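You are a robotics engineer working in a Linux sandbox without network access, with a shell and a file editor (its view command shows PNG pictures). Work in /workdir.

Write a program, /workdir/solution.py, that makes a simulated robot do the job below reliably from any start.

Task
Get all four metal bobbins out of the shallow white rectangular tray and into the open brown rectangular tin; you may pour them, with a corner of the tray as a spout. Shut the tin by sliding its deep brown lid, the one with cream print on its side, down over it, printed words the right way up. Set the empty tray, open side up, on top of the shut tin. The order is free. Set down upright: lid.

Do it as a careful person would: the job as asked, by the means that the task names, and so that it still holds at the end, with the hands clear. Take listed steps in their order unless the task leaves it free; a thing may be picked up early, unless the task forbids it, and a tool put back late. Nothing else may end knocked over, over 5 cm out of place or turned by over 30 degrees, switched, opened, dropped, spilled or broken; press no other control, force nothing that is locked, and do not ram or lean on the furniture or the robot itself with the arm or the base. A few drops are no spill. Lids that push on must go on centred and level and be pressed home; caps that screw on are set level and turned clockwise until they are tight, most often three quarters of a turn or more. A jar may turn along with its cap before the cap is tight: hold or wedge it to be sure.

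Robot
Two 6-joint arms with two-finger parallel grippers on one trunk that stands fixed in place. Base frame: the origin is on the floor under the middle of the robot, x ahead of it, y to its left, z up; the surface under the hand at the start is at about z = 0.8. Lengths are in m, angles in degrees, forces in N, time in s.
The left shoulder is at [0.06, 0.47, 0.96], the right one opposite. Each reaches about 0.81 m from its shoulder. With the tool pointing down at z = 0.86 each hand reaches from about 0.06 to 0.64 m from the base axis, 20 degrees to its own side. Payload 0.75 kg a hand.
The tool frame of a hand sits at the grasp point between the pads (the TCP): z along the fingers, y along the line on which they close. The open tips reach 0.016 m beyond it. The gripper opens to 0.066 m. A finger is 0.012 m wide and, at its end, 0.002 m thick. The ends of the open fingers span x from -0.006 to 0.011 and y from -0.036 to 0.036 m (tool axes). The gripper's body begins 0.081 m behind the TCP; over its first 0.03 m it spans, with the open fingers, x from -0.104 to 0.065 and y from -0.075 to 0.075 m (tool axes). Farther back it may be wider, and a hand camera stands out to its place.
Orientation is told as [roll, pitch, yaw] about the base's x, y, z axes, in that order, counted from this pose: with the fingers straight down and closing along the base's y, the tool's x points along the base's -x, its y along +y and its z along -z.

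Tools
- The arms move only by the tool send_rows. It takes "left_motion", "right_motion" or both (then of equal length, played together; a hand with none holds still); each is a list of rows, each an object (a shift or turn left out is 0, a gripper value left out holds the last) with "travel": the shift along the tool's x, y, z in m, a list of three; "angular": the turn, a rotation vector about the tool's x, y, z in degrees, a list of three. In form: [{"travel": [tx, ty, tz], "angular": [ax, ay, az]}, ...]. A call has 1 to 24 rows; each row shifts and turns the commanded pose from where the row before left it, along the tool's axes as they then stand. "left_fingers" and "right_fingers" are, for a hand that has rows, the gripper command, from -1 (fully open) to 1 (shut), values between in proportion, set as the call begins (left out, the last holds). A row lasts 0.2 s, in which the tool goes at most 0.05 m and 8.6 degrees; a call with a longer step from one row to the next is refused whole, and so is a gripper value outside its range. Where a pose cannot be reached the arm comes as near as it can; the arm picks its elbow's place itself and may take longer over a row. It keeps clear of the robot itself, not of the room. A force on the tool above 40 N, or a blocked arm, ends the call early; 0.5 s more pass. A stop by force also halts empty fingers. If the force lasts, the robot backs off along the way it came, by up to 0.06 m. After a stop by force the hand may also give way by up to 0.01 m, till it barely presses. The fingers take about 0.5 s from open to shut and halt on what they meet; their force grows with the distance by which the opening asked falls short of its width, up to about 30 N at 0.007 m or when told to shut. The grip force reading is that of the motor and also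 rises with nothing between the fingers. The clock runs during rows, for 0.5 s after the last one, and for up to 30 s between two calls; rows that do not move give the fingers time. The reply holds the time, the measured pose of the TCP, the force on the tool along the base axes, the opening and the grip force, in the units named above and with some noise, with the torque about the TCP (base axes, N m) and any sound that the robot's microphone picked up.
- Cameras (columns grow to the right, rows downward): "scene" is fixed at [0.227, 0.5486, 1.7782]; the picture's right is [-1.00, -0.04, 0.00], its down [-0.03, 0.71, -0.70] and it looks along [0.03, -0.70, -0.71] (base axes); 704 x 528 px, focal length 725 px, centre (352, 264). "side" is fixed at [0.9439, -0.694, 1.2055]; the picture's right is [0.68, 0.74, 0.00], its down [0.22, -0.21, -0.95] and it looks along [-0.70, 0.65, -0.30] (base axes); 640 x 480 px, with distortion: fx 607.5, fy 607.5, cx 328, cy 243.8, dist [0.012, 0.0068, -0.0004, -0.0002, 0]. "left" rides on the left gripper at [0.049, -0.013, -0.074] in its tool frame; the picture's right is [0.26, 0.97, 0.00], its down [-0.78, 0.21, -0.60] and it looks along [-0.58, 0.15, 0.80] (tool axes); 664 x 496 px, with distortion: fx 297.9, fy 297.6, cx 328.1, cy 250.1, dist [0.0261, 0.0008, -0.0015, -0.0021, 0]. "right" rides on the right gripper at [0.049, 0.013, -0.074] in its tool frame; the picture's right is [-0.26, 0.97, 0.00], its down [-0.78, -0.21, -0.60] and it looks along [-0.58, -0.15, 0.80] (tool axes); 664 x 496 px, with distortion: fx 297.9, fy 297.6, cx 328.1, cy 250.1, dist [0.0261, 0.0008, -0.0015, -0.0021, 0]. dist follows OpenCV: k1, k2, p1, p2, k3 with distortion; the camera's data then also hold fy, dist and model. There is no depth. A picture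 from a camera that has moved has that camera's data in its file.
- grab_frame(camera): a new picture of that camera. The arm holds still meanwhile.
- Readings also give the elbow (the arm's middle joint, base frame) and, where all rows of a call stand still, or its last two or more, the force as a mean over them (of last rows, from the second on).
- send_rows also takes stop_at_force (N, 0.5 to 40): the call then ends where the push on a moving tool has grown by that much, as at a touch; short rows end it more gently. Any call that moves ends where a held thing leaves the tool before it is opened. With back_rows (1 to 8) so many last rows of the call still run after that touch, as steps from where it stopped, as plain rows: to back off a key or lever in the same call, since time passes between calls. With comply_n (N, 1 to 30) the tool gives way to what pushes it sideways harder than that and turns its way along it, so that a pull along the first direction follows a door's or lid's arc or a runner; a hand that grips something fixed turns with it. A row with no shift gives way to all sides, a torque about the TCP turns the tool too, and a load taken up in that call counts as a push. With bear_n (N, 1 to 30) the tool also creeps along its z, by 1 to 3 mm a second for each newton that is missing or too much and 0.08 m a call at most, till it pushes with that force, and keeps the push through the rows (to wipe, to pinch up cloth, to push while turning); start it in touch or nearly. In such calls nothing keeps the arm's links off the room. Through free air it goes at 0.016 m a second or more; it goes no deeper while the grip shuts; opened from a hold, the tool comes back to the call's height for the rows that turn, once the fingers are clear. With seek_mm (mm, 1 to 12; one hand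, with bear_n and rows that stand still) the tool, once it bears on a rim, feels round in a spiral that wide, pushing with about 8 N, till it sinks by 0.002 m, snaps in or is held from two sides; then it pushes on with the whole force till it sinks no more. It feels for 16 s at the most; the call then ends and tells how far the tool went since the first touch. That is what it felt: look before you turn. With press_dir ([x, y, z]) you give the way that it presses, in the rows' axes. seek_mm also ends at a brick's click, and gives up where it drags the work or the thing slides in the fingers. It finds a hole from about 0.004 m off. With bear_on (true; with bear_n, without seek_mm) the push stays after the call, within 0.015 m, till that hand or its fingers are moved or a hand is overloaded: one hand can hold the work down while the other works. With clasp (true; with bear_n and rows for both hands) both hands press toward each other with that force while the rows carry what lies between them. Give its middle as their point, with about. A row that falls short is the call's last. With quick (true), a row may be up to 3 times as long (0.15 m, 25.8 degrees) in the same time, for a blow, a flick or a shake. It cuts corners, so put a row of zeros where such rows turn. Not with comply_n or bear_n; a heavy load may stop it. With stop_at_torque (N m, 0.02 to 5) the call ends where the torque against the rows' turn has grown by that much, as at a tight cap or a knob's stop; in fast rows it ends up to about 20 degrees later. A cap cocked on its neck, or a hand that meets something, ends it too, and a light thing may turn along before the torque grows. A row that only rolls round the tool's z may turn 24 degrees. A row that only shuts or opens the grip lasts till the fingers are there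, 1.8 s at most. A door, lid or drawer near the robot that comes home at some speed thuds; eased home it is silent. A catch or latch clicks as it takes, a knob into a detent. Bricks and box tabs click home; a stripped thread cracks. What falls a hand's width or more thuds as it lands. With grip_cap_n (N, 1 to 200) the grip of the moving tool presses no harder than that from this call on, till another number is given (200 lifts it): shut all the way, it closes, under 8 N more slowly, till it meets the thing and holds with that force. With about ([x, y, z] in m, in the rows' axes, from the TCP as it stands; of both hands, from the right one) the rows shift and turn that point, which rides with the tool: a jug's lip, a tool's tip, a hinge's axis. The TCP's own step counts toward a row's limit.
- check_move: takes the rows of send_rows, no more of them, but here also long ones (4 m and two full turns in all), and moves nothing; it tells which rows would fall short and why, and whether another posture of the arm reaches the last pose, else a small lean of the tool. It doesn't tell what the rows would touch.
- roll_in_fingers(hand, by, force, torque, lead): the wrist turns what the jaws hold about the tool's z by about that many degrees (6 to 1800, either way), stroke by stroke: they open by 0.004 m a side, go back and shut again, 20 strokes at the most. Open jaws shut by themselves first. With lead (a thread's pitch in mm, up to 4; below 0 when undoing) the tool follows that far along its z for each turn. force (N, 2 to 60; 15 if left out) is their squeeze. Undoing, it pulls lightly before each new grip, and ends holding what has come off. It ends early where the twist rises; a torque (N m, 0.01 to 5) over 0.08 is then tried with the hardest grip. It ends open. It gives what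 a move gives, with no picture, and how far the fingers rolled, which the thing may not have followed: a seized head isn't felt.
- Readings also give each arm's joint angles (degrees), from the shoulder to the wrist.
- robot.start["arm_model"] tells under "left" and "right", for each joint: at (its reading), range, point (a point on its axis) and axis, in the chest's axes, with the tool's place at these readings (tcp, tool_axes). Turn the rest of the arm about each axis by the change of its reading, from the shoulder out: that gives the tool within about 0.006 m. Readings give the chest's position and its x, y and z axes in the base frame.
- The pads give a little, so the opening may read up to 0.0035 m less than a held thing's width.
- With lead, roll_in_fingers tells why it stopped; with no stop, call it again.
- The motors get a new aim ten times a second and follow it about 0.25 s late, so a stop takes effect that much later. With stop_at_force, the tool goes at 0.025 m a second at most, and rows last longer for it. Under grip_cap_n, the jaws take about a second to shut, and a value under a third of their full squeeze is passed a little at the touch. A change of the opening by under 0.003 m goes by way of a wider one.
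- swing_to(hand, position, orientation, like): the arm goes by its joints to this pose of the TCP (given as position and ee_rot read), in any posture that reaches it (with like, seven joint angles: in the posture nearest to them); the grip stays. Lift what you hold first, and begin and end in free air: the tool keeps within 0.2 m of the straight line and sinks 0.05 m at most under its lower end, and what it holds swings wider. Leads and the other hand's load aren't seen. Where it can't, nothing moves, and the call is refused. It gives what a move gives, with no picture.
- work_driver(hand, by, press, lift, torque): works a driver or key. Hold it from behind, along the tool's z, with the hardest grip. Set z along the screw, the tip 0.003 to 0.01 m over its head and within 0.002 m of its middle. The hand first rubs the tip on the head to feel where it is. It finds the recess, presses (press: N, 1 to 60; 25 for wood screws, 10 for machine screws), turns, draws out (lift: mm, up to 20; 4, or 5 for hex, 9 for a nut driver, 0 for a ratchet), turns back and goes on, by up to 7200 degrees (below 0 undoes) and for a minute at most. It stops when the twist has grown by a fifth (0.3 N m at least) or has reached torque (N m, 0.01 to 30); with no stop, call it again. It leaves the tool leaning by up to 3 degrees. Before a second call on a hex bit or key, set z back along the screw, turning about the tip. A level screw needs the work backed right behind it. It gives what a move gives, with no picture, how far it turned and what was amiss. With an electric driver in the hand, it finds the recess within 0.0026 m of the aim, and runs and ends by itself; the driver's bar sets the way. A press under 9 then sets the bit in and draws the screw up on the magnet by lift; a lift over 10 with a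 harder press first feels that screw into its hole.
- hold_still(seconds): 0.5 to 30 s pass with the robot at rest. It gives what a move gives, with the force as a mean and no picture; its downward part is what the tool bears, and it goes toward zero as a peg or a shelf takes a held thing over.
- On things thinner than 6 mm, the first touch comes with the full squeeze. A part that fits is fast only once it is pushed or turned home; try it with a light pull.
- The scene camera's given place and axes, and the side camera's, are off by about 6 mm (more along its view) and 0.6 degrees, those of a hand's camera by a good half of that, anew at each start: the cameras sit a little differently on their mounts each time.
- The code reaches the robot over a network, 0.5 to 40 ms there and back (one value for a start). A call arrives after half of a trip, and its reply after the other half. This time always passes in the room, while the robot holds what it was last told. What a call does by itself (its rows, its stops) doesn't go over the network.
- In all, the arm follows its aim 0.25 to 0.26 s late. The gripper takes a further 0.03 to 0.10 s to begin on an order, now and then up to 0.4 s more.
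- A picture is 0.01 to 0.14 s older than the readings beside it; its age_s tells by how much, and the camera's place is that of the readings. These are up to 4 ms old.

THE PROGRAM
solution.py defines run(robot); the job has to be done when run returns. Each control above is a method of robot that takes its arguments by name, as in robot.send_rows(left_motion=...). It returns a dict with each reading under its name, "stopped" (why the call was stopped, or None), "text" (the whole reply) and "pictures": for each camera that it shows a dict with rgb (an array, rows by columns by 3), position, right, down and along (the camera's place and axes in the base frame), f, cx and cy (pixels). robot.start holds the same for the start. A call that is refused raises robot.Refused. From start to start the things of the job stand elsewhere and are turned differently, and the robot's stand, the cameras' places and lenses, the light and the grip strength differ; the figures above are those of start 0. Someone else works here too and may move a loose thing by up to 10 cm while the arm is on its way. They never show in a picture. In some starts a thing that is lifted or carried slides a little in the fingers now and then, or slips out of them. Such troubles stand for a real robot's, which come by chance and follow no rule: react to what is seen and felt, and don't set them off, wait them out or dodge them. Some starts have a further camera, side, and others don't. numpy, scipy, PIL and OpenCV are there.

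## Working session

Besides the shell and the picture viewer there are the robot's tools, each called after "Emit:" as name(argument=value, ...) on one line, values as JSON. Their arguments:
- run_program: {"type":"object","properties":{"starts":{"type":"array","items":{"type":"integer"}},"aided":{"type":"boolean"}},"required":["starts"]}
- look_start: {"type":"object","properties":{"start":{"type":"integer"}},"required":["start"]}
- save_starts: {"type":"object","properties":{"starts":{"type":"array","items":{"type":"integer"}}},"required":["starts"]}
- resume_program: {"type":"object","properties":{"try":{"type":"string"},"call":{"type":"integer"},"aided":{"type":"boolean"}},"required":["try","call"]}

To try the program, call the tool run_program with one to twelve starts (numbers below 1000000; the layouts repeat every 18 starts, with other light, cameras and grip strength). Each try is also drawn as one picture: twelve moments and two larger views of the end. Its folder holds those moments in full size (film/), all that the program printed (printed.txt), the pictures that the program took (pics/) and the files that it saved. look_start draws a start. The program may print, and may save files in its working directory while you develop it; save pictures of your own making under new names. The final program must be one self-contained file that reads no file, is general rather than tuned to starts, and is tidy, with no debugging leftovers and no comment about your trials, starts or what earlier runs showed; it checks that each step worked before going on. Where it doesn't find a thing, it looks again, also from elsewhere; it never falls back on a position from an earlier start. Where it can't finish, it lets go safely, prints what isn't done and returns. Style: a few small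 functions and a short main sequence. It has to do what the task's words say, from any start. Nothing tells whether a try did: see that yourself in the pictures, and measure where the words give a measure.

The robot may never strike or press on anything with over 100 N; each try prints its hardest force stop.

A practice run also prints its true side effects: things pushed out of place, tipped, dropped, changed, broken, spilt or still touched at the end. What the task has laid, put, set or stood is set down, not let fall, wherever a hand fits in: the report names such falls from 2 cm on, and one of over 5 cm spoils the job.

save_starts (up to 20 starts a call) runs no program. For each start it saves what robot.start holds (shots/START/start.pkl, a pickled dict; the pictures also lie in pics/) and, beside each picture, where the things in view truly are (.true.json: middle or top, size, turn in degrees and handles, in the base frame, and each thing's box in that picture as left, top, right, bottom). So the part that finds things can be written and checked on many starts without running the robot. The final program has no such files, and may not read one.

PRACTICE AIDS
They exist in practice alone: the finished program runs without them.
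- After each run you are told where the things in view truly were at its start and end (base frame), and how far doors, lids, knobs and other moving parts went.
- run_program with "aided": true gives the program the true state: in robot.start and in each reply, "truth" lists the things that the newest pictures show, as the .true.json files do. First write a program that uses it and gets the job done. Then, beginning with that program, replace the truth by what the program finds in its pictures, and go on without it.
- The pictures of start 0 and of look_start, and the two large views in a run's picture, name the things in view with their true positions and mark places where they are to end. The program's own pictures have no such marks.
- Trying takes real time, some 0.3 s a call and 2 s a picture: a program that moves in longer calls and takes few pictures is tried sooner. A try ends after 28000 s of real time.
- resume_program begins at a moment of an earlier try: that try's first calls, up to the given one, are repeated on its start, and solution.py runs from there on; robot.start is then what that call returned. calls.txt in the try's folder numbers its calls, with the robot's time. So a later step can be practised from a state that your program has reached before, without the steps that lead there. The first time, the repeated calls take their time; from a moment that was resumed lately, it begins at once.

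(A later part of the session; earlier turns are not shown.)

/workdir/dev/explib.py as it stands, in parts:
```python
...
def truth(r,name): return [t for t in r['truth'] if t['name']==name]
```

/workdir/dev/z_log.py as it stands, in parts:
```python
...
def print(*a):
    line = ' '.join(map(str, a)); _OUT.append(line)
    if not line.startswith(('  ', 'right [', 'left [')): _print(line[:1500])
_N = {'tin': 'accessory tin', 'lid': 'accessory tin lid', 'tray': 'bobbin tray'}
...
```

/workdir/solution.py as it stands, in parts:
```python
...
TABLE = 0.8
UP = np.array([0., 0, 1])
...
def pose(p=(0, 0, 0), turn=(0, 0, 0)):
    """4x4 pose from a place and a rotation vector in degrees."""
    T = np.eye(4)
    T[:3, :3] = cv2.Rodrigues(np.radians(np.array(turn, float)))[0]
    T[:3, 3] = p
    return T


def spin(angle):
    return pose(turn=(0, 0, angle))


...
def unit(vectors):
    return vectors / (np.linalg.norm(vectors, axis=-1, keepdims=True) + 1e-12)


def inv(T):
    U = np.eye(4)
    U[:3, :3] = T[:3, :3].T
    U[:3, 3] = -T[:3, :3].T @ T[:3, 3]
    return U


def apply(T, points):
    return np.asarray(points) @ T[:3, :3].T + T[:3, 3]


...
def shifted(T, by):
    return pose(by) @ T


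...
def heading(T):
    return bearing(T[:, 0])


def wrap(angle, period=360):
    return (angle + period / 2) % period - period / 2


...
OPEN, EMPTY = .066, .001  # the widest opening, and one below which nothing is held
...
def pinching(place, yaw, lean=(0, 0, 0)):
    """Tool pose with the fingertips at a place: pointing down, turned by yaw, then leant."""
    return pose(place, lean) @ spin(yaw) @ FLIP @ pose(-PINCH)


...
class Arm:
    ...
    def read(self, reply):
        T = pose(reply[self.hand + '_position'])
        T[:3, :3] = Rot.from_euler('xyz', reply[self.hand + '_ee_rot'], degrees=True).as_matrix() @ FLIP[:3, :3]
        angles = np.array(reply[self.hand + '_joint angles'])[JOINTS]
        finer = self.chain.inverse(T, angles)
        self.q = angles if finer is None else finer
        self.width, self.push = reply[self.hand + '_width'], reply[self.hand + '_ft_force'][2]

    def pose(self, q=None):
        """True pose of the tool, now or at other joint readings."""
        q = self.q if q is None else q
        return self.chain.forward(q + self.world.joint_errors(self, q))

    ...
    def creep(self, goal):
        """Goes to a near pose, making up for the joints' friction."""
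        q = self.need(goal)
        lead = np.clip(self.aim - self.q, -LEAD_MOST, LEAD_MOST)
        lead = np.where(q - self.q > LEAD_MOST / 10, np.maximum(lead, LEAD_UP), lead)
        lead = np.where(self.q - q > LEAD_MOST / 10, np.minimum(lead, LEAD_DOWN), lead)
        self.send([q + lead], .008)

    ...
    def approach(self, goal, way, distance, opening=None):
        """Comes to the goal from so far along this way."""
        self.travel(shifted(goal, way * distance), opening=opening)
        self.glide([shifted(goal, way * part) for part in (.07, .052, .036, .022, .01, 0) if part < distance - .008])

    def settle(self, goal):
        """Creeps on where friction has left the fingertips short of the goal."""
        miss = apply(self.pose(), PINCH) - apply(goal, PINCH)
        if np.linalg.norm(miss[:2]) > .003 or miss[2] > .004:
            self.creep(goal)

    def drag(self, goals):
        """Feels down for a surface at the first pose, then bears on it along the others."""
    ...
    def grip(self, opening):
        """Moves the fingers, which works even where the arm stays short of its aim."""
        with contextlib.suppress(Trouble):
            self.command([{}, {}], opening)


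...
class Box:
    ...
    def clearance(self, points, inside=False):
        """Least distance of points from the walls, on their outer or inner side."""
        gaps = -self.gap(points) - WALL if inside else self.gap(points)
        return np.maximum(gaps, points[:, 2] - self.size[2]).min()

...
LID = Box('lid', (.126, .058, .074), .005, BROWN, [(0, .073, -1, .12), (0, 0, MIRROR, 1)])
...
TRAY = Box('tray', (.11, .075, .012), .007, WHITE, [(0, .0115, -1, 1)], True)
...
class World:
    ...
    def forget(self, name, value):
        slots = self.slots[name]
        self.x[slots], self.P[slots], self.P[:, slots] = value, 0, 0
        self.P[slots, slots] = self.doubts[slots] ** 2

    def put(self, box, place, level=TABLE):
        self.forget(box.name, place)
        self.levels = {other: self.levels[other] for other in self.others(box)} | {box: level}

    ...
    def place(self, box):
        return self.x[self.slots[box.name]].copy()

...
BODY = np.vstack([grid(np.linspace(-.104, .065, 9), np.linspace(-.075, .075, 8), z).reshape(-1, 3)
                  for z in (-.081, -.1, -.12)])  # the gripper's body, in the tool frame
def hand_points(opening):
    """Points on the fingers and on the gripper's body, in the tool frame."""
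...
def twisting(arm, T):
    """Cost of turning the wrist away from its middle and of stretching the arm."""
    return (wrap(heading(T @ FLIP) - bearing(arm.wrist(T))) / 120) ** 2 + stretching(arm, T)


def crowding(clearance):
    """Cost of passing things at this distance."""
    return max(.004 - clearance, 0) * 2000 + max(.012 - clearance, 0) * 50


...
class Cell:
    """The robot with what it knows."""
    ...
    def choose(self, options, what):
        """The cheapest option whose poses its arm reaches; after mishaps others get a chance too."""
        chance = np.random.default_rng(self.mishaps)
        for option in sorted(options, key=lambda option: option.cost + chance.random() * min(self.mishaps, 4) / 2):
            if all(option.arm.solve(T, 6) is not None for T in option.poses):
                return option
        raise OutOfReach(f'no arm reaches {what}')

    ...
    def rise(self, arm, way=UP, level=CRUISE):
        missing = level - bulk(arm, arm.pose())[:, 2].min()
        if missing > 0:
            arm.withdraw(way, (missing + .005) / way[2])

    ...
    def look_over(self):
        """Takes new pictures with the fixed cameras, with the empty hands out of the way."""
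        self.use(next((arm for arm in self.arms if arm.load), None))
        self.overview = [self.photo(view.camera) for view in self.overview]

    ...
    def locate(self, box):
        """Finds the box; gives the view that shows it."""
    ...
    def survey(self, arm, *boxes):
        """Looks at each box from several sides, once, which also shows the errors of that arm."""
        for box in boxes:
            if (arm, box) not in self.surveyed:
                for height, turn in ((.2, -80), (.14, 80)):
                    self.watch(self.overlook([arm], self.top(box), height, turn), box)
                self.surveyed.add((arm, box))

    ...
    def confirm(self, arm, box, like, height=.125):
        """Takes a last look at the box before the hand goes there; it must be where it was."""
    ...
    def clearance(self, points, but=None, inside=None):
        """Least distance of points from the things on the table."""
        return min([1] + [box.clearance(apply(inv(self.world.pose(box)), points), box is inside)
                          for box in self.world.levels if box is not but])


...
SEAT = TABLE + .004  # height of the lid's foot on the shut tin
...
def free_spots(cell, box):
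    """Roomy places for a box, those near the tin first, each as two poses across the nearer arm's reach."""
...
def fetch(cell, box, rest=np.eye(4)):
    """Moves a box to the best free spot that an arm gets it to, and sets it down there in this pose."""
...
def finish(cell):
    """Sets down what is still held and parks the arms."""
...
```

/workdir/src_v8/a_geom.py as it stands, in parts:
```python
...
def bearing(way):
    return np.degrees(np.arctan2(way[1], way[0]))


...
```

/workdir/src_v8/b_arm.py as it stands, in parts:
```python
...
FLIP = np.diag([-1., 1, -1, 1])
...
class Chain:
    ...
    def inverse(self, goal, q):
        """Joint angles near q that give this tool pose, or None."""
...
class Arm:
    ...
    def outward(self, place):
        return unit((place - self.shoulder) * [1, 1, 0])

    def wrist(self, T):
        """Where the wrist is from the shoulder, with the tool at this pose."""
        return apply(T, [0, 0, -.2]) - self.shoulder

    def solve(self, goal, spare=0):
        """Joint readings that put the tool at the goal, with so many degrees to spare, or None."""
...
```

```bash
cd /workdir && cat > dev/res_head.py <<'E'

# ---- resumed from 041_start3012
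_saved = _pickle.load(open('/workdir/shots/3012/start.pkl', 'rb'))
def _tray():
    t = _ST['spy'].truth.get(_N['tray']); return t and (t['centre'], t['yaw'], t['tilt'])
def _resumed(robot):
    start = dict(_saved); start.update({k: v for k, v in robot.start.items() if k != 'pictures'})
    robot.start = start
    cell = Cell(robot)
    cell.look_over()
    t = _ST['spy'].truth
    print('truth', t[_N['lid']], t[_N['tray']])
    cell.world.put(LID, np.r_[t[_N['lid']]['centre'][:2], t[_N['lid']]['yaw']], SEAT)
    cell.world.forget('tray', np.r_[t[_N['tray']]['centre'][:2], t[_N['tray']]['yaw']])
    return cell
E
cat > dev/exp1.py <<'E'

def _exp(robot):
    cell = _resumed(robot); arm = cell.arms[0]
    cell.locate(TRAY); cell.survey(arm, TRAY)
    def attempt(name, grips, opening, cap):
        opts = []
        for g in grips:
            T = cell.world.pose(TRAY) @ g
            opts.append(SimpleNamespace(cost=twisting(arm, T) + crowding(cell.clearance(apply(T, hand_points(opening)), TRAY)), arm=arm, poses=[T, shifted(T, .1 * UP)], g=g))
        plan = cell.choose(opts, name)
        cell.confirm(arm, TRAY, None)
        goal = cell.world.pose(TRAY) @ plan.g
        arm.approach(goal, UP, .1, opening); arm.settle(goal)
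        print(name, 'cost', plan.cost, 'before', _tray())
        r = robot.send_rows(right_motion=[{}] * 8, right_fingers=1, grip_cap_n=cap); arm.read(r); arm.opening = 0
        print(' shut', arm.width, r['right_finger_force'], _tray())
        for h in (.005, .015, .03):
            arm.creep(shifted(goal, h * UP)); print(' up', h, arm.width, _tray())
        arm.creep(shifted(goal, .01 * UP)); arm.creep(goal)
        r = robot.send_rows(right_motion=[{}] * 3, right_fingers=-1, grip_cap_n=200); arm.read(r); arm.opening = OPEN
        cell.rise(arm); cell.locate(TRAY)
    corners = [pinching((sx * (.055 - .011), sy * (.0375 - .011), .002), flip + 45 * sx * sy) for sx in (1, -1) for sy in (1, -1) for flip in (0, 180)]
    attempt('corner', corners, .06, 5)
    edges = [pinching((0, sy * (.0375 - .0045), .012 - .0045), flip, (-sy * 42, 0, 0)) for sy in (1, -1) for flip in (0, 180)]
    attempt('edge', edges, .016, 5)
    finish(cell)
_run = _exp
E
cat src/[a-y]_*.py dev/z_log.py dev/res_head.py dev/exp1.py > solution.py; python3 -m py_compile solution.py; ls shots/3012
```

```text
pics
start.pkl
```

Emit:
resume_program(try="041_start3012", call=228, aided=true)

```text
start 3012: the program ran to its end; ended at 373 s after 55 calls; force stops 0; side effects: none; picture: runs/043_start3012/film.png
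truly, at the start (base frame, m): full bobbin middle [0.285, 0.085, 0.809], turned -90.0 degrees; accessory tin middle [0.412, -0.218, 0.837], turned 43.0 degrees; empty bobbin middle [0.285, 0.035, 0.809], turned -90.0 degrees; empty bobbin middle [0.319, 0.035, 0.809], turned -90.0 degrees; full bobbin middle [0.319, 0.085, 0.809], turned -90.0 degrees; accessory tin lid middle [0.343, -0.411, 0.837], turned 17.0 degrees; bobbin tray middle [0.302, 0.06, 0.806], turned -90.0 degrees; leather tab middle [0.482, 0.065, 0.801], turned -83.0 degrees; leather strap middle [0.497, 0.125, 0.801], turned -95.0 degrees; leather strap middle [0.502, 0.185, 0.801], turned -86.0 degrees; heavy thread spool middle [0.592, 0.025, 0.822], turned -90.0 degrees; leather panel middle [0.57, -0.4, 0.801], turned -87.0 degrees
truly, at the end (base frame, m): full bobbin middle [0.424, -0.215, 0.82], turned -156.0 degrees; accessory tin middle [0.416, -0.227, 0.837], turned 43.0 degrees; empty bobbin middle [0.406, -0.236, 0.809], turned -136.0 degrees; empty bobbin middle [0.426, -0.218, 0.809], turned -179.0 degrees; full bobbin middle [0.404, -0.236, 0.82], turned -166.0 degrees; accessory tin lid middle [0.416, -0.227, 0.842], turned 42.0 degrees; bobbin tray middle [0.361, -0.172, 0.806], turned -147.0 degrees; leather panel middle [0.57, -0.4, 0.801], turned -87.0 degrees; leather wax tin middle [0.56, -0.55, 0.811], turned -90.0 degrees; leather strap middle [0.502, 0.185, 0.801], turned -86.0 degrees
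truth {'name': 'accessory tin lid', 'centre': [0.416, -0.226, 0.842], 'size': [0.126, 0.058, 0.074], 'yaw': 43.0, 'tilt': 0, 'foot_top_z': [0.805, 0.879]} {'name': 'bobbin tray', 'centre': [0.325, -0.142, 0.806], 'size': [0.11, 0.075, 0.012], 'yaw': -158.0, 'tilt': 180, 'foot_top_z': [0.8, 0.812]}
corner cost 0.011222755889407236 before ([0.325, -0.142, 0.806], -158.0, 180)
 shut 0.0407 6.4 ([0.325, -0.142, 0.806], -158.0, 180)
 up 0.005 0.0204 ([0.331, -0.133, 0.806], -159.0, 180)
 up 0.015 0.0 ([0.331, -0.133, 0.806], -159.0, 180)
 up 0.03 0.0 ([0.331, -0.133, 0.806], -159.0, 180)
edge cost 0.08216488335450783 before ([0.361, -0.172, 0.806], -147.0, 0)
 shut 0.0028 3.3 ([0.356, -0.163, 0.83], -146.0, 42)
 up 0.005 0.0028 ([0.355, -0.166, 0.837], -147.0, 41)
 up 0.015 0.0028 ([0.355, -0.166, 0.846], -147.0, 42)
 up 0.03 0.0028 ([0.355, -0.168, 0.861], -147.0, 42)
real 120 cpu 2 calls 55
```

```bash
cd /workdir && cat runs/043_start3012/debug.txt | cut -c1-260 | sed -n 1,60p; cat runs/043_start3012/calls.txt | tail -60 | cut -c1-60 | paste - - - -; ls runs/043_start3012/pics/*.png | xargs -n1 basename | tr '\n' ' '
```

```text
truth {'name': 'accessory tin lid', 'centre': [0.416, -0.226, 0.842], 'size': [0.126, 0.058, 0.074], 'yaw': 43.0, 'tilt': 0, 'foot_top_z': [0.805, 0.879]} {'name': 'bobbin tray', 'centre': [0.325, -0.142, 0.806], 'size': [0.11, 0.075, 0.012], 'yaw': -158.0, 't
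   spot 6 right tray True share 1.00 at 0.322 -0.141 -161.1 moved 3.5 true err [-3.3  1.2] -3.1
   spot 8 right tray True share 1.00 at 0.323 -0.143 -160.9 moved 2.8 true err [-2.2 -1.4] -2.9
   spot 8 right lid True share 0.92 at 0.408 -0.230 40.9 moved 8.7 true err [-7.9 -3.8] -2.1
   spot 10 right tray True share 1.00 at 0.321 -0.142 -160.6 moved 0.5 true err [-3.9 -0.3] -2.6
   spot 12 right tray True share 1.00 at 0.321 -0.143 -160.7 moved 0.6 true err [-4.5 -0.6] -2.7
      g14 z 0.887 err [ 0.1  3.2 12.1] [ 1.4 -0.9  0.6] F 6.7 w 0.0596 
      g15 z 0.869 err [-0.6 -1.  -1.1] [ 0.  -0.2 -0.2] F 6.6 w 0.0596 
      g16 z 0.853 err [-0.3 -1.  -0.2] [-0.  -0.1 -0.3] F 5.9 w 0.0596 
      g17 z 0.839 err [ 0.2 -1.  -1.2] [-0.1 -0.  -0.2] F 5.3 w 0.0596 
      g18 z 0.827 err [-0.7 -0.8 -1. ] [0.1 0.3 0.4] F 6.9 w 0.0596 
      g19 z 0.817 err [-0.3  0.5  1.7] [ 0.  -0.  -0.3] F 14.6 w 0.0594 
corner cost 0.011222755889407236 before ([0.325, -0.142, 0.806], -158.0, 180)
 shut 0.0407 6.4 ([0.325, -0.142, 0.806], -158.0, 180)
      g21 z 0.822 err [ 4.4 -2.   6.5] [ 0.4 -1.1 -0.1] F -6.8 w 0.0204 
 up 0.005 0.0204 ([0.331, -0.133, 0.806], -159.0, 180)
      g22 z 0.832 err [-1.9 -1.2 -0.9] [-0.2  0.1  0.2] F -8.6 w 0.0 
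 up 0.015 0.0 ([0.331, -0.133, 0.806], -159.0, 180)
      g23 z 0.847 err [0.4 2.3 6.8] [ 0.7 -0.7  0.1] F -9.7 w 0.0 
 up 0.03 0.0 ([0.331, -0.133, 0.806], -159.0, 180)
      g24 z 0.827 err [ 1.3  3.7 12.1] [ 1.7 -1.1  0.2] F 6.6 w 0.0 
      g25 z 0.817 err [ 1.   2.7 12.7] [ 1.1 -0.8 -0.2] F 29.1 w 0.0 
      g27 z 0.825 err [0.7 0.9 4.2] [ 0.6 -0.4 -0.1] F -8.8 w 0.0658 
      g28 z 0.837 err [-0.6 -0.6  4.1] [ 0.4 -0.3 -0.1] F -9.9 w 0.0658 
      g29 z 0.854 err [1.3 0.7 7.3] [ 0.6 -0.7 -0.1] F -9.7 w 0.0658 
   spot 32 right tray True share 1.00 at 0.354 -0.174 -149.0 moved 46.1 true err [-6.6 -2.9] -2.0
   spot 34 right tray True share 0.97 at 0.356 -0.173 -148.2 moved 1.5 true err [-5.4 -1.9] -1.2
   spot 34 right lid True share 1.00 at 0.410 -0.231 41.3 moved 1.7 true err [-6.3 -4.5] -0.7
      g36 z 0.889 err [-0.2  1.1  0.4] [ 0.1 -0.5  0.1] F 5.3 w 0.0159 
      g37 z 0.871 err [-0.4  0.3  1.2] [-0.3 -0.3 -0.2] F 4.9 w 0.0159 
      g38 z 0.855 err [ 0.9  0.1 -1.2] [-0.2 -0.2 -0.3] F 4.6 w 0.0159 
      g39 z 0.841 err [-0.4 -1.1  0. ] [ 0.2 -0.1 -0.2] F 5.0 w 0.0159 
      g40 z 0.829 err [-0.1 -1.9  0.1] [-0.2  0.1 -0.4] F 4.1 w 0.0159 
      g41 z 0.819 err [0.6 0.5 2.4] [ 0.2 -0.3  0.1] F 9.2 w 0.0152 
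edge cost 0.08216488335450783 before ([0.361, -0.172, 0.806], -147.0, 0)
 shut 0.0028 3.3 ([0.356, -0.163, 0.83], -146.0, 42)
      g43 z 0.824 err [-1.6  0.8  2.6] [0.  0.1 0. ] F -7.7 w 0.0028 
 up 0.005 0.0028 ([0.355, -0.166, 0.837], -147.0, 41)
      g44 z 0.834 err [-0.5 -0.   2. ] [ 0.1 -0.2 -0.2] F -7.6 w 0.0028 
 up 0.015 0.0028 ([0.355, -0.166, 0.846], -147.0, 42)
      g45 z 0.849 err [-0.7 -1.2  1.4] [-0.1 -0.3 -0.3] F -8.9 w 0.0028 
 up 0.03 0.0028 ([0.355, -0.168, 0.861], -147.0, 42)
      g46 z 0.829 err [ 1.3  2.5 12. ] [ 1.3 -0.9 -0.4] F 3.7 w 0.0028 
      g47 z 0.819 err [1.2 1.3 0.4] [ 0.6 -0.3 -0.3] F 6.2 w 0.0029 
      g49 z 0.843 err [-8.6  5.2 -0.2] [0.6 0.5 0. ] F -7.0 w 0.0656 
      g50 z 0.855 err [-1.3  1.2  3. ] [ 0.3 -0.2  0.4] F -7.2 w 0.0656 
      g51 z 0.872 err [ 0.  -0.5  3. ] [-0.1 -0.1  0.1] F -8.9 w 0.0656 
   spot 54 right tray True share 1.00 at 0.356 -0.174 -148.2 moved 0.4 true err [-5.3 -1.8] -1.2
right [-0.02 -0.14  0.06  0.04  1.12 -1.16  0.01 -0.05] [-1.42 -0.82 -5.05  0.13 -0.1  -0.12]
left [0. 0. 0. 0. 0. 0. 0. 0.] [0. 0. 0. 0. 0. 0.]
224 287.6 s send_rows	225 288.8 s send_rows	226 290.4 s send_rows	227 290.4 s grab_frame
228 292.5 s send_rows	229 294.9 s send_rows	230 295.7 s send_rows	231 295.7 s grab_frame
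232 295.8 s grab_frame	233 298.0 s send_rows	234 298.0 s grab_frame	235 300.5 s send_rows
236 300.5 s grab_frame	237 305.8 s send_rows	238 305.8 s grab_frame	239 308.9 s send_rows
240 308.9 s grab_frame	241 309.9 s send_rows	242 311.5 s send_rows	243 312.8 s send_rows
244 313.8 s send_rows	245 314.7 s send_rows	246 315.6 s send_rows	247 316.6 s send_rows
248 323.5 s send_rows	249 325.6 s send_rows	250 326.6 s send_rows	251 327.9 s send_rows
252 329.3 s send_rows	253 330.4 s send_rows	254 332.0 s send_rows	255 333.3 s send_rows
256 334.2 s send_rows	257 335.4 s send_rows	258 336.4 s send_rows	259 338.5 s send_rows
260 338.5 s grab_frame	261 340.5 s send_rows	262 340.5 s grab_frame	263 342.4 s send_rows
264 344.1 s send_rows	265 345.3 s send_rows	266 346.4 s send_rows	267 347.3 s send_rows
268 348.3 s send_rows	269 349.2 s send_rows	270 352.0 s send_rows	271 353.3 s send_rows
272 354.2 s send_rows	273 355.2 s send_rows	274 356.5 s send_rows	275 357.7 s send_rows
276 363.6 s send_rows	277 365.3 s send_rows	278 366.5 s send_rows	279 367.6 s send_rows
280 368.6 s send_rows	281 370.4 s send_rows	282 370.5 s grab_frame	283 372.8 s send_rows
266_scene.png 267_side.png 269_right.png 271_right.png 273_right.png 275_right.png 297_right.png 299_right.png 321_right.png 
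```

View /workdir/runs/043_start3012/film.png

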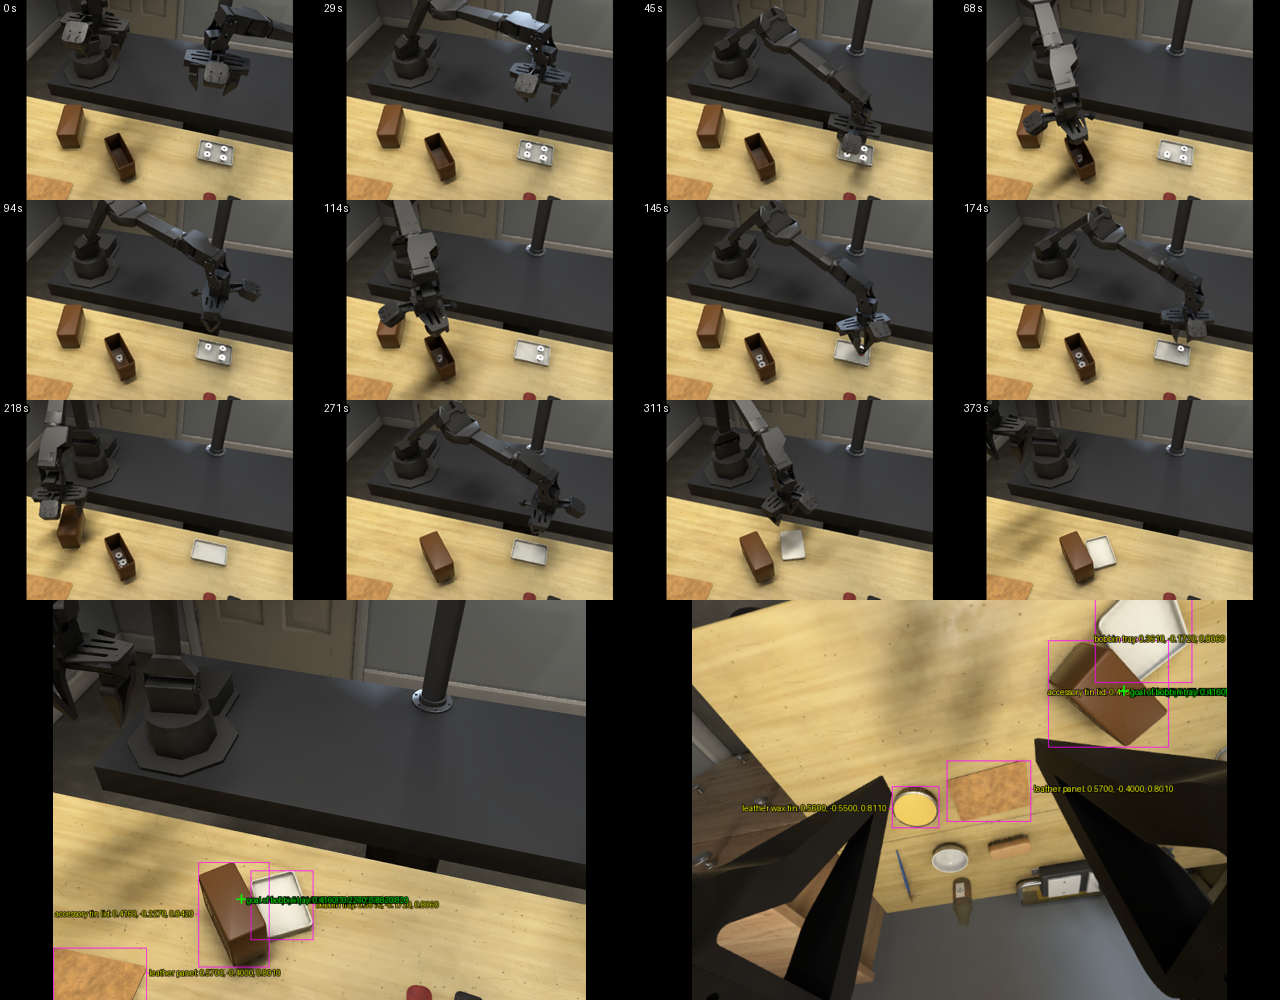

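```bash
cd /workdir && cat > dev/exp2.py <<'E'

TIPPING = [(0, 8, 56), (7, 1, 56), (14, -6, 53), (22, -13, 53), (30, -21, 50), (38, -29, 50), (46, -36, 47), (54, -44, 47),
           (62, -51, 43), (70, -55, 30), (78, -55, 22), (86, -55, 22), (95, -55, 22), (105, -55, 22), (115, -55, 22)]

def tipping(tray):
    for side, yaw in itertools.product((0, 180), (0, 180)):
        edge = tray @ spin(side) @ pose((0, TRAY.size[1] / 2, 0))
        yield edge, [edge @ pose(apply(pose(turn=(-angle, 0, 0)), (0, -TRAY.size[1], .005)), (lean, 0, 0)) @ pinching((0, width / 2000, 0), yaw)
               for angle, lean, width in TIPPING]

def tippings(cell, tray):
    for (edge, path), arm in itertools.product(tipping(tray), cell.arms):
        landing = edge @ pose((0, .05, 0))
        room = cell.clearance(np.vstack([apply(landing, TRAY.rims)] + [apply(T, hand_points(OPEN)) for T in path[::2]]), TRAY)
        if room > .01 and landing[0, 3] > .3:
            yield SimpleNamespace(cost=twisting(arm, path[0]) + twisting(arm, path[-1]), arm=arm, path=path, poses=[shifted(path[0], .05 * UP), *path])

def slidings(cell):
    start = cell.world.pose(TRAY)
    for spot in free_spots(cell, TRAY):
        with contextlib.suppress(OutOfReach):
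            then = cell.choose(tippings(cell, spot[0]), '')
            way = np.r_[spot[0][:3, 3] - start[:3, 3], 0, 0, wrap(heading(spot[0]) - heading(start), 180)]
            trays = [shifted(start, way[:3] * part) @ spin(way[5] * part) for part in np.linspace(0, 1, 12)]
            room = cell.clearance(np.vstack([apply(T, TRAY.rims) for T in trays[3:]]), TRAY)
            for arm, yaw in itertools.product(cell.arms, (0, 90, 180, 270)):
                path = [T @ pinching(UP * .013, yaw) for T in trays]
                yield SimpleNamespace(cost=20 * np.linalg.norm(way[:3]) + crowding(room) + then.cost + twisting(arm, path[0]) + twisting(arm, path[-1]) + crowding(cell.clearance(apply(path[0], hand_points(OPEN)), TRAY)),
                                      arm=arm, path=path, poses=[shifted(path[0], .05 * UP), path[0], path[-1]], spot=spot[0])

def _drag(self, goals, openings=None):
    self.approach(shifted(goals[0], UP * .005), UP, .05)
    free = self.push
    for height in np.arange(.002, -.009, -.002):
        if self.push < free + 9:
            self.creep(shifted(goals[0], UP * height))
    surface = self.pose()[2, 3] - goals[0][2, 3]
    print('surface', surface, 'free', free, self.push)
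    for k, goal in enumerate(goals):
        above = self.pose()[2, 3] - goals[max(k - 1, 0)][2, 3]
        self.opening_next = openings and openings[k]
        if k: self.creep(shifted(goal, UP * (above if self.push > free + 10 else min(above, surface - .0015))))
        if openings and openings[k] != self.opening: self.grip(openings[k])
        print(k, 'lag', round((self.pose()[2, 3] - goal[2, 3]) * 1000, 1), 'push', self.push, 'w', self.width, _ST['spy'].last[self.hand + '_finger_force'], _tray())

def _exp(robot):
    cell = _resumed(robot); arm = cell.arms[0]
    cell.locate(TRAY); cell.survey(arm, TRAY)
    for attempt in range(3):
        try:
            plan = cell.choose(tippings(cell, cell.world.pose(TRAY)), '')
        except OutOfReach:
            plan = cell.choose(slidings(cell), 'slide'); print('slide to', plan.spot[:3, 3], heading(plan.spot), plan.cost, plan.arm.hand)
            cell.confirm(plan.arm, TRAY, plan.poses[1])
            _drag(plan.arm, plan.path); cell.rise(plan.arm)
            cell.world.forget('tray', np.r_[plan.spot[:2, 3], heading(plan.spot)]); cell.locate(TRAY)
            continue
        cell.survey(plan.arm, TRAY)
        cell.confirm(plan.arm, TRAY, plan.poses[1])
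        plan = cell.choose(tippings(cell, cell.world.pose(TRAY)), '')
        print('tip', plan.arm.hand, plan.cost)
        _drag(plan.arm, plan.path, [row[2] / 1000 for row in TIPPING])
        cell.rise(plan.arm, -plan.arm.pose()[:3, 2]); cell.locate(TRAY)
        print('end', _tray())
        if _tray()[2] < 10: break
    finish(cell)
_run = _exp
E
cat src/[a-y]_*.py dev/z_log.py dev/res_head.py dev/exp2.py > solution.py; python3 -m py_compile solution.py
```

```text
(no output)
```

Emit:
resume_program(try="041_start3012", call=228, aided=true)

```text
start 3012: the program ran to its end; ended at 454 s after 118 calls; force stops 0; side effects: bobbin tray tipped; bobbin tray was dropped, not set down; picture: runs/044_start3012/film.png
truly, at the start (base frame, m): full bobbin middle [0.285, 0.085, 0.809], turned -90.0 degrees; accessory tin middle [0.412, -0.218, 0.837], turned 43.0 degrees; empty bobbin middle [0.285, 0.035, 0.809], turned -90.0 degrees; empty bobbin middle [0.319, 0.035, 0.809], turned -90.0 degrees; full bobbin middle [0.319, 0.085, 0.809], turned -90.0 degrees; accessory tin lid middle [0.343, -0.411, 0.837], turned 17.0 degrees; bobbin tray middle [0.302, 0.06, 0.806], turned -90.0 degrees; leather tab middle [0.482, 0.065, 0.801], turned -83.0 degrees; leather strap middle [0.497, 0.125, 0.801], turned -95.0 degrees; leather strap middle [0.502, 0.185, 0.801], turned -86.0 degrees; heavy thread spool middle [0.592, 0.025, 0.822], turned -90.0 degrees; leather panel middle [0.57, -0.4, 0.801], turned -87.0 degrees
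truly, at the end (base frame, m): accessory tin middle [0.416, -0.227, 0.837], turned 43.0 degrees; accessory tin lid middle [0.416, -0.226, 0.842], turned 43.0 degrees; bobbin tray middle [0.386, 0.085, 0.806], turned 153.0 degrees; leather panel middle [0.57, -0.4, 0.801], turned -87.0 degrees; leather wax tin middle [0.56, -0.55, 0.811], turned -90.0 degrees; leather strap middle [0.502, 0.185, 0.801], turned -86.0 degrees
truly, parts that move: knee lever turns from 0 (shut) to 12 (open) degrees: -0 at the start, -0 to -0 on the way, -0 at the end
 w 0.0654 0.0 ([0.343, -0.029, 0.806], 162.0, 180)
10 lag 3.7 push 12.1 w 0.0653 0.0 ([0.343, -0.016, 0.806], 157.0, 180)
11 lag 3.6 push 10.5 w 0.0655 0.1 ([0.345, -0.001, 0.806], 153.0, 180)
tip left 1.6165631667472928
surface 0.002521379451503547 free 11.1 21.7
0 lag 3.2 push 18.6 w 0.0606 15.5 ([0.346, -0.005, 0.806], 153.0, 180)
1 lag 2.6 push 5.3 w 0.059 9.5 ([0.346, -0.004, 0.81], 153.0, 174)
2 lag 3.5 push 3.1 w 0.0555 8.9 ([0.344, 0.0, 0.815], 153.0, 166)
3 lag 1.8 push 5.1 w 0.0552 8.8 ([0.345, 0.002, 0.818], 153.0, 160)
4 lag 3.3 push 2.7 w 0.0528 7.3 ([0.347, 0.005, 0.823], 153.0, 151)
5 lag 3.5 push 3.6 w 0.0524 7.1 ([0.349, 0.009, 0.827], 153.0, 144)
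6 lag 3.8 push 2.3 w 0.0488 5.4 ([0.351, 0.015, 0.83], 154.0, 136)
7 lag 5.2 push 7.4 w 0.048 3.2 ([0.353, 0.019, 0.833], 153.0, 129)
8 lag 4.6 push 10.5 w 0.0458 9.8 ([0.356, 0.023, 0.835], 154.0, 121)
9 lag 3.9 push 12.5 w 0.0347 15.0 ([0.357, 0.028, 0.836], 154.0, 114)
10 lag 3.6 push 3.2 w 0.0231 5.1 ([0.36, 0.037, 0.836], 152.0, 117)
11 lag 2.9 push 4.6 w 0.0232 5.7 ([0.364, 0.044, 0.836], 152.0, 117)
12 lag 3.7 push 5.3 w 0.0232 5.9 ([0.372, 0.056, 0.836], 153.0, 117)
13 lag 6.8 push 12.1 w 0.0232 5.4 ([0.377, 0.065, 0.836], 153.0, 117)
14 lag 11.9 push 16.9 w 0.0233 6.3 ([0.383, 0.075, 0.836], 153.0, 117)
end ([0.379, 0.071, 0.806], 153.0, 180)
tip left 0.05844948941376646
surface 0.0017917949937571453 free 5.1 18.7
0 lag 2.3 push 15.9 w 0.0596 9.7 ([0.381, 0.069, 0.806], 153.0, 180)
1 lag 1.9 push 5.4 w 0.0592 8.7 ([0.38, 0.071, 0.809], 153.0, 175)
2 lag 2.9 push 3.7 w 0.0551 7.0 ([0.38, 0.073, 0.814], 153.0, 167)
3 lag 1.3 push 6.2 w 0.0551 6.8 ([0.38, 0.075, 0.818], 153.0, 160)
4 lag 2.6 push 3.8 w 0.0523 6.6 ([0.382, 0.078, 0.823], 153.0, 152)
5 lag 2.7 push 4.3 w 0.0522 7.2 ([0.384, 0.08, 0.826], 153.0, 145)
6 lag 3.4 push 3.2 w 0.0486 6.5 ([0.386, 0.086, 0.83], 153.0, 136)
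7 lag -1.4 push 4.4 w 0.0469 0.1 ([0.386, 0.085, 0.806], 153.0, 180)
8 lag -1.6 push 3.9 w 0.0429 0.1 ([0.386, 0.085, 0.806], 153.0, 180)
9 lag -2.5 push 4.5 w 0.0299 0.1 ([0.386, 0.085, 0.806], 153.0, 180)
10 lag -9.6 push -5.7 w 0.022 0.2 ([0.386, 0.085, 0.806], 153.0, 180)
11 lag -9.9 push -6.1 w 0.022 0.1 ([0.386, 0.085, 0.806], 153.0, 180)
12 lag -10.9 push 3.1 w 0.022 0.0 ([0.386, 0.085, 0.806], 153.0, 180)
13 lag -10.2 push 3.5 w 0.022 0.0 ([0.386, 0.085, 0.806], 153.0, 180)
14 lag -11.6 push 3.6 w 0.022 0.0 ([0.386, 0.085, 0.806], 153.0, 180)
end ([0.386, 0.085, 0.806], 153.0, 180)
real 384 cpu 6 calls 118
```

```bash
cd /workdir && head -32 runs/044_start3012/debug.txt | cut -c1-200 | grep -v "^      g"; grep -n "^[0-9]* lag\|surface\|slide" runs/044_start3012/debug.txt | head -16 | cut -c1-200; grep -B12 -A1 "^7 lag -1.4" runs/044_start3012/debug.txt | cut -c1-150
python3 - <<'E'
s=open('/workdir/dev/exp2.py').read()
head=s[:s.index('def _drag')]
head=head.replace(head[head.index('TIPPING'):head.index('def tipping')],'''TIPPING = [(0, 8, 56), (7, 1, 56), (14, -6, 53), (22, -14, 53), (30, -21, 50), (38, -29, 50), (46, -37, 50), (54, -44, 47),
           (62, -52, 47), (70, -60, 44), (78, -68, 44), (86, -68, 44), (94, -68, 44), (102, -68, 44), (112, -68, 44)]

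''')
open('/workdir/dev/exp3.py','w').write(head+'''
def _slide(arm, goals):
    arm.drag(goals)

def _tip(arm, goals, bias):
    arm.drag(goals[:1])
    surface = arm.pose()[2, 3] - goals[0][2, 3]; out = []
    for goal, (angle, _, width) in zip(goals, TIPPING):
        if angle: arm.creep(shifted(goal, UP * (surface - bias(angle))))
        if width / 1000 != arm.opening: arm.grip(width / 1000)
        out.append(f"{180 - _tray()[2]}/{(arm.pose()[2, 3] - goal[2, 3]) * 1000:.0f}/{arm.push:.0f}/{_ST['spy'].last[arm.hand + '_finger_force']:.0f}")
    print('TIP', f'{surface * 1000:.1f}', *out)

_placings = placings
def _loose_placings(cell, arm, held, frame, paths):
    for path in paths:
        tools = [frame @ step @ inv(held) for step in path]
        if tools[-1][2, 2] < -.25 and apply(tools[-1], BODY)[:, 2].min() > TABLE + .012:
            yield SimpleNamespace(cost=twisting(arm, tools[1]) + twisting(arm, tools[-1]) + crowding(cell.clearance(apply(tools[-1], BODY))), arm=arm,
                                  path=path, poses=[shifted(tools[0], UP * .02), tools[-1]] + tools[::4])
def _stage(cell):
    global placings
    placings = _loose_placings
    rest = pose((0, 0, .003), (0, 113, 0)) @ pose((-.055, 0, -.012))
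    try: fetch(cell, TRAY, rest)
    finally: placings = _placings
    cell.locate(TRAY); print('staged', _tray())

def _turn(cell, bias):
    for attempt in range(4):
        try:
            plan = cell.choose(tippings(cell, cell.world.pose(TRAY)), '')
        except OutOfReach:
            plan = cell.choose(slidings(cell), 'slide')
            cell.confirm(plan.arm, TRAY, plan.poses[1])
            _slide(plan.arm, plan.path); cell.rise(plan.arm)
            cell.world.forget('tray', np.r_[plan.spot[:2, 3], heading(plan.spot)]); cell.locate(TRAY)
            print('slid to', plan.spot[:2, 3], round(heading(plan.spot)), plan.arm.hand, _tray())
            continue
        cell.survey(plan.arm, TRAY)
        cell.confirm(plan.arm, TRAY, plan.poses[1])
        plan = cell.choose(tippings(cell, cell.world.pose(TRAY)), '')
        try: _tip(plan.arm, plan.path, bias)
        except Trouble as e: print(e)
        cell.rise(plan.arm, unit(UP * .3 - plan.arm.pose()[:3, 2])); cell.world.forget('tray', cell.world.place(TRAY)); cell.locate(TRAY)
        print('end', plan.arm.hand, _tray())
        if _tray()[2] < 10: return

def _exp(robot):
    cell = _resumed(robot)
    cell.locate(TRAY)
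    for k in range(3):
        if k: _stage(cell)
        if _tray()[2] > 170: _turn(cell, lambda angle: np.interp(angle, [0, 40], [.0015, .004]))
    finish(cell)
_run = _exp
''')
E
cat src/[a-y]_*.py dev/z_log.py dev/res_head.py dev/exp3.py > solution.py; python3 -m py_compile solution.py
```

```text
truth {'name': 'accessory tin lid', 'centre': [0.416, -0.226, 0.842], 'size': [0.126, 0.058, 0.074], 'yaw': 43.0, 'tilt': 0, 'foot_top_z': [0.805, 0.879]} {'name': 'bobbin tray', 'centre': [0.325, -0.
   spot 6 right tray True share 1.00 at 0.321 -0.141 -161.0 moved 3.8 true err [-3.5  1.4] -3.0
   spot 8 right tray True share 1.00 at 0.322 -0.144 -160.8 moved 3.1 true err [-2.6 -1.5] -2.8
   spot 8 right lid True share 0.93 at 0.408 -0.230 40.9 moved 9.2 true err [-8.4 -3.7] -2.1
   spot 10 right tray True share 1.00 at 0.321 -0.142 -160.5 moved 0.6 true err [-4.2 -0.5] -2.5
slide to [ 0.34 -0.    0.8 ] 149.21412987763551 5.113846172174787 right
   spot 12 right tray True share 1.00 at 0.322 -0.143 -160.6 moved 1.0 true err [-3.5 -1.2] -2.6
surface 0.0026600587757199534 free 5.2 14.4
0 lag 2.7 push 14.4 w 0.0661 1.1 ([0.326, -0.142, 0.806], -158.0, 180)
1 lag 2.5 push 12.9 w 0.0659 1.0 ([0.328, -0.133, 0.806], -162.0, 180)
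2 lag 2.7 push 16.3 w 0.066 0.4 ([0.33, -0.119, 0.806], -167.0, 180)
3 lag 3.0 push 12.4 w 0.0659 0.2 ([0.332, -0.104, 0.806], -171.0, 180)
4 lag 3.2 push 13.9 w 0.066 0.4 ([0.333, -0.093, 0.806], -175.0, 180)
5 lag 2.9 push 15.0 w 0.0659 0.4 ([0.337, -0.08, 0.806], -180.0, 180)
6 lag 3.4 push 13.2 w 0.0655 0.0 ([0.337, -0.064, 0.806], 175.0, 180)
7 lag 3.1 push 14.6 w 0.0655 0.0 ([0.338, -0.052, 0.806], 171.0, 180)
8 lag 3.3 push 14.7 w 0.0655 0.0 ([0.341, -0.039, 0.806], 167.0, 180)
6:slide to [ 0.34 -0.    0.8 ] 149.21412987763551 5.113846172174787 right
14:surface 0.0026600587757199534 free 5.2 14.4
15:0 lag 2.7 push 14.4 w 0.0661 1.1 ([0.326, -0.142, 0.806], -158.0, 180)
17:1 lag 2.5 push 12.9 w 0.0659 1.0 ([0.328, -0.133, 0.806], -162.0, 180)
19:2 lag 2.7 push 16.3 w 0.066 0.4 ([0.33, -0.119, 0.806], -167.0, 180)
21:3 lag 3.0 push 12.4 w 0.0659 0.2 ([0.332, -0.104, 0.806], -171.0, 180)
23:4 lag 3.2 push 13.9 w 0.066 0.4 ([0.333, -0.093, 0.806], -175.0, 180)
25:5 lag 2.9 push 15.0 w 0.0659 0.4 ([0.337, -0.08, 0.806], -180.0, 180)
27:6 lag 3.4 push 13.2 w 0.0655 0.0 ([0.337, -0.064, 0.806], 175.0, 180)
29:7 lag 3.1 push 14.6 w 0.0655 0.0 ([0.338, -0.052, 0.806], 171.0, 180)
31:8 lag 3.3 push 14.7 w 0.0655 0.0 ([0.341, -0.039, 0.806], 167.0, 180)
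33:9 lag 3.6 push 15.9 w 0.0654 0.0 ([0.343, -0.029, 0.806], 162.0, 180)
35:10 lag 3.7 push 12.1 w 0.0653 0.0 ([0.343, -0.016, 0.806], 157.0, 180)
37:11 lag 3.6 push 10.5 w 0.0655 0.1 ([0.345, -0.001, 0.806], 153.0, 180)
54:surface 0.002521379451503547 free 11.1 21.7
56:0 lag 3.2 push 18.6 w 0.0606 15.5 ([0.346, -0.005, 0.806], 153.0, 180)
2 lag 2.9 push 3.7 w 0.0551 7.0 ([0.38, 0.073, 0.814], 153.0, 167)
      g95 z 0.842 err [-0.1 -0.2  1. ] [-0.1 -0.3  0.1] F 6.2 w 0.0551 
3 lag 1.3 push 6.2 w 0.0551 6.8 ([0.38, 0.075, 0.818], 153.0, 160)
      g96 z 0.847 err [ 0.7 -0.3  0.9] [-0.2 -0.   0.1] F 3.2 w 0.0551 
   grip 97 left 0.05 -> 0.0523 force 6.6
4 lag 2.6 push 3.8 w 0.0523 6.6 ([0.382, 0.078, 0.823], 153.0, 152)
      g98 z 0.851 err [ 0.7 -2.   2.3] [-0.  -0.3  0.3] F 4.3 w 0.0522 
5 lag 2.7 push 4.3 w 0.0522 7.2 ([0.384, 0.08, 0.826], 153.0, 145)
      g99 z 0.856 err [ 0.9 -1.1  2.3] [-0.6 -0.3  0. ] F 2.7 w 0.0509 
   grip 100 left 0.047 -> 0.0486 force 6.5
6 lag 3.4 push 3.2 w 0.0486 6.5 ([0.386, 0.086, 0.83], 153.0, 136)
      g101 z 0.858 err [-0.3  0.7 -1.8] [ 0.4 -0.4 -0.3] F 4.4 w 0.0469 
7 lag -1.4 push 4.4 w 0.0469 0.1 ([0.386, 0.085, 0.806], 153.0, 180)
      g102 z 0.860 err [ 1.2  0.6 -0.3] [ 0.2 -0.1  0.4] F 3.8 w 0.0469 
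```

Emit:
resume_program(try="041_start3012", call=228, aided=true)

```text
start 3012: the program ran to its end; ended at 438 s after 122 calls; force stops 1, the hardest at 40 N; side effects: bobbin tray tipped; bobbin tray was dropped, not set down; picture: runs/045_start3012/film.png
truly, at the start (base frame, m): full bobbin middle [0.285, 0.085, 0.809], turned -90.0 degrees; accessory tin middle [0.412, -0.218, 0.837], turned 43.0 degrees; empty bobbin middle [0.285, 0.035, 0.809], turned -90.0 degrees; empty bobbin middle [0.319, 0.035, 0.809], turned -90.0 degrees; full bobbin middle [0.319, 0.085, 0.809], turned -90.0 degrees; accessory tin lid middle [0.343, -0.411, 0.837], turned 17.0 degrees; bobbin tray middle [0.302, 0.06, 0.806], turned -90.0 degrees; leather tab middle [0.482, 0.065, 0.801], turned -83.0 degrees; leather strap middle [0.497, 0.125, 0.801], turned -95.0 degrees; leather strap middle [0.502, 0.185, 0.801], turned -86.0 degrees; heavy thread spool middle [0.592, 0.025, 0.822], turned -90.0 degrees; leather panel middle [0.57, -0.4, 0.801], turned -87.0 degrees
truly, at the end (base frame, m): 
truth {'name': 'accessory tin lid', 'centre': [0.416, -0.226, 0.842], 'size': [0.126, 0.058, 0.074], 'yaw': 43.0, 'tilt': 0, 'foot_top_z': [0.805, 0.879]} {'name': 'bobbin tray', 'centre': [0.325, -0.142, 0.806], 'size': [0.11, 0.075, 0.012], 'yaw': -158.0, 'tilt': 180, 'foot_top_z': [0.8, 0.812]}
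slid to [ 0.4  -0.08] 139 right ([0.402, -0.078, 0.806], 149.0, 180)
slid to [ 0.4  -0.08] 139 right ([0.409, -0.078, 0.806], 147.0, 180)
slid to [ 0.4  -0.08] 139 right ([0.407, -0.076, 0.806], 146.0, 180)
slid to [ 0.4  -0.08] 139 right ([0.409, -0.078, 0.806], 143.0, 180)
Traceback (most recent call last):
  File "solution.py", line 1428, in run
    try: _run(_ST['spy'])
         ~~~~^^^^^^^^^^^^
  File "solution.py", line 1532, in _exp
    if k: _stage(cell)
          ~~~~~~^^^^^^
  File "solution.py", line 1504, in _stage
    try: fetch(cell, TRAY, rest)
         ~~~~~^^^^^^^^^^^^^^^^^^
  File "solution.py", line 1119, in fetch
    arm = cell.holder(box) or take(cell, box, box, inv(cell.world.pose(box)) @ np.array(paths))
                              ~~~~^^^^^^^^^^^^^^^^^^^^^^^^^^^^^^^^^^^^^^^^^^^^^^^^^^^^^^^^^^^^^
  File "solution.py", line 1073, in take
    seize(cell, plan.arm, box, cell.world.pose(box), plan.grip)
    ~~~~~^^^^^^^^^^^^^^^^^^^^^^^^^^^^^^^^^^^^^^^^^^^^^^^^^^^^^^
  File "solution.py", line 1055, in seize
    arm.approach(goal, -goal[:3, 2], distance, OPENINGS[thing.name])
    ~~~~~~~~~~~~^^^^^^^^^^^^^^^^^^^^^^^^^^^^^^^^^^^^^^^^^^^^^^^^^^^^
  File "solution.py", line 269, in approach
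    self.glide([shifted(goal, way * part) for part in (.07, .052, .036, .022, .01, 0) if part < distance - .008])
    ~~~~~~~~~~^^^^^^^^^^^^^^^^^^^^^^^^^^^^^^^^^^^^^^^^^^^^^^^^^^^^^^^^^^^^^^^^^^^^^^^^^^^^^^^^^^^^^^^^^^^^^^^^^^^
  File "solution.py", line 260, in glide
    self.creep(goal)
    ~~~~~~~~~~^^^^^^
  File "solution.py", line 1385, in _spy_creep
    _creep(s, goal)
    ~~~~~~^^^^^^^^^
  File "solution.py", line 253, in creep
    self.send([q + lead], .008)
    ~~~~~~~~~^^^^^^^^^^^^^^^^^^
  File "solution.py", line 237, in send
    sel
real 217 cpu 11 calls 122
```

```bash
cd /workdir && cat > /tmp/q2.py <<'E'
import pickle, numpy as np, glob, sys
exec(''.join(open(f).read() for f in sorted(glob.glob('/workdir/src/[a-y]_*.py'))))
np.set_printoptions(precision=0, suppress=True, linewidth=200)
st = pickle.load(open('shots/3012/start.pkl','rb'))
class R: start = dict(st, pictures={})
cell = Cell(R); arm = cell.arms[0]
print(arm.chain.limits.T, arm.shoulder*1000)
def path(tray, yaw, last, twistx=0):
    rows=[(0,8,56),(30,-21,50),(54,-44,47),(last+10,-last,44),(112,-last,44)]
    edge = tray @ pose((0, .0375, 0))
    return [edge @ pose(apply(pose(turn=(-a, 0, 0)), (0, -.075, .005)), (l, 0, 0)) @ pinching((0, w / 2000, 0), yaw, (0,twistx,0)) for a,l,w in rows]
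for last in (62,68):
  print('last',last)
  for x,y in [(.4,-.3),(.4,-.2),(.4,-.1),(.4,0),(.34,-.3),(.34,-.2),(.34,-.1),(.34,0)]:
    p=np.array([x,y,.8]); b=bearing(arm.outward(p))
    s=''
    for d in range(-180,180,10):
        tray=pose(p,(0,0,b+90+d))   # d=0: falls toward the shoulder
        ok=[all(arm.solve(T,6) is not None for T in path(tray,yaw,last)) for yaw in (0,180)]
        s+=('|' if d==0 else '')+'.ab#'[ok[0]+2*ok[1]]
    print(x,y,s)
p=np.array([.4,-.1,.8]); b=bearing(arm.outward(p))
for d in (0,10,20,30):
  for T in path(pose(p,(0,0,b+90+d)),0,68)[::2]:
    w=bearing(arm.wrist(T)); q=arm.chain.inverse(T,np.array([w,20,75,0,90,wrap(w-heading(T@FLIP))])); print(d,q)
E
python3 /tmp/q2.py
```

```text
[[-175. -104.    2. -175. -105. -175.]
 [ 175.   70.  178.  175.  126.  175.]] [  60. -470.  960.]
last 62
0.4 -0.3 .......aaa#aa.....|......bb#bbb......
0.4 -0.2 ........aa#aa.....|#.....bb#bb.......
0.4 -0.1 ..........aaa.....|#.....bbb.........
0.4 0 ..................|..................
0.34 -0.3 ......#aa###aa....|.....bb###bb#.....
0.34 -0.2 .......aaa#aa.....|#.....bb#bbb......
0.34 -0.1 .........aaaa.....|#.....bbbb........
0.34 0 ..........aaaa....|#....bbbb.........
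last 68
0.4 -0.3 .......aaa#aa.....|......bb#bbb......
0.4 -0.2 ........aa#aa.....|#.....bb#bb.......
0.4 -0.1 ..........aaa.....|#.....bbb.........
0.4 0 ..................|..................
0.34 -0.3 ......#aa###aa....|.....bb###bb#.....
0.34 -0.2 .......aaa#aa.....|......bb#bbb......
0.34 -0.1 .........aaaa.....|#.....bbbb........
0.34 0 ...........aa.....|#.....bb..........
0 [ 48.  47.  63.  -0.  78. -90.]
0 [ 48.  17. 123.   6.  -4. -96.]
0 [ 48.  20. 147.   1. -56. -90.]
10 [ 48.  47.  63.  -1.  78. -99.]
10 [  43.   17.  122.  103.   10. -204.]
10 [  36.   21.  146.  156.   55. -264.]
20 [  49.   46.   64.   -3.   77. -108.]
20 [  39.   19.  120.   86.   20. -197.]
20 [  26.   22.  140.  133.   56. -257.]
30 [  50.   45.   65.   -4.   76. -117.]
30 [  35.   21.  116.   75.   29. -197.]
30 [  20.   25.  133.  112.   58. -248.]
```

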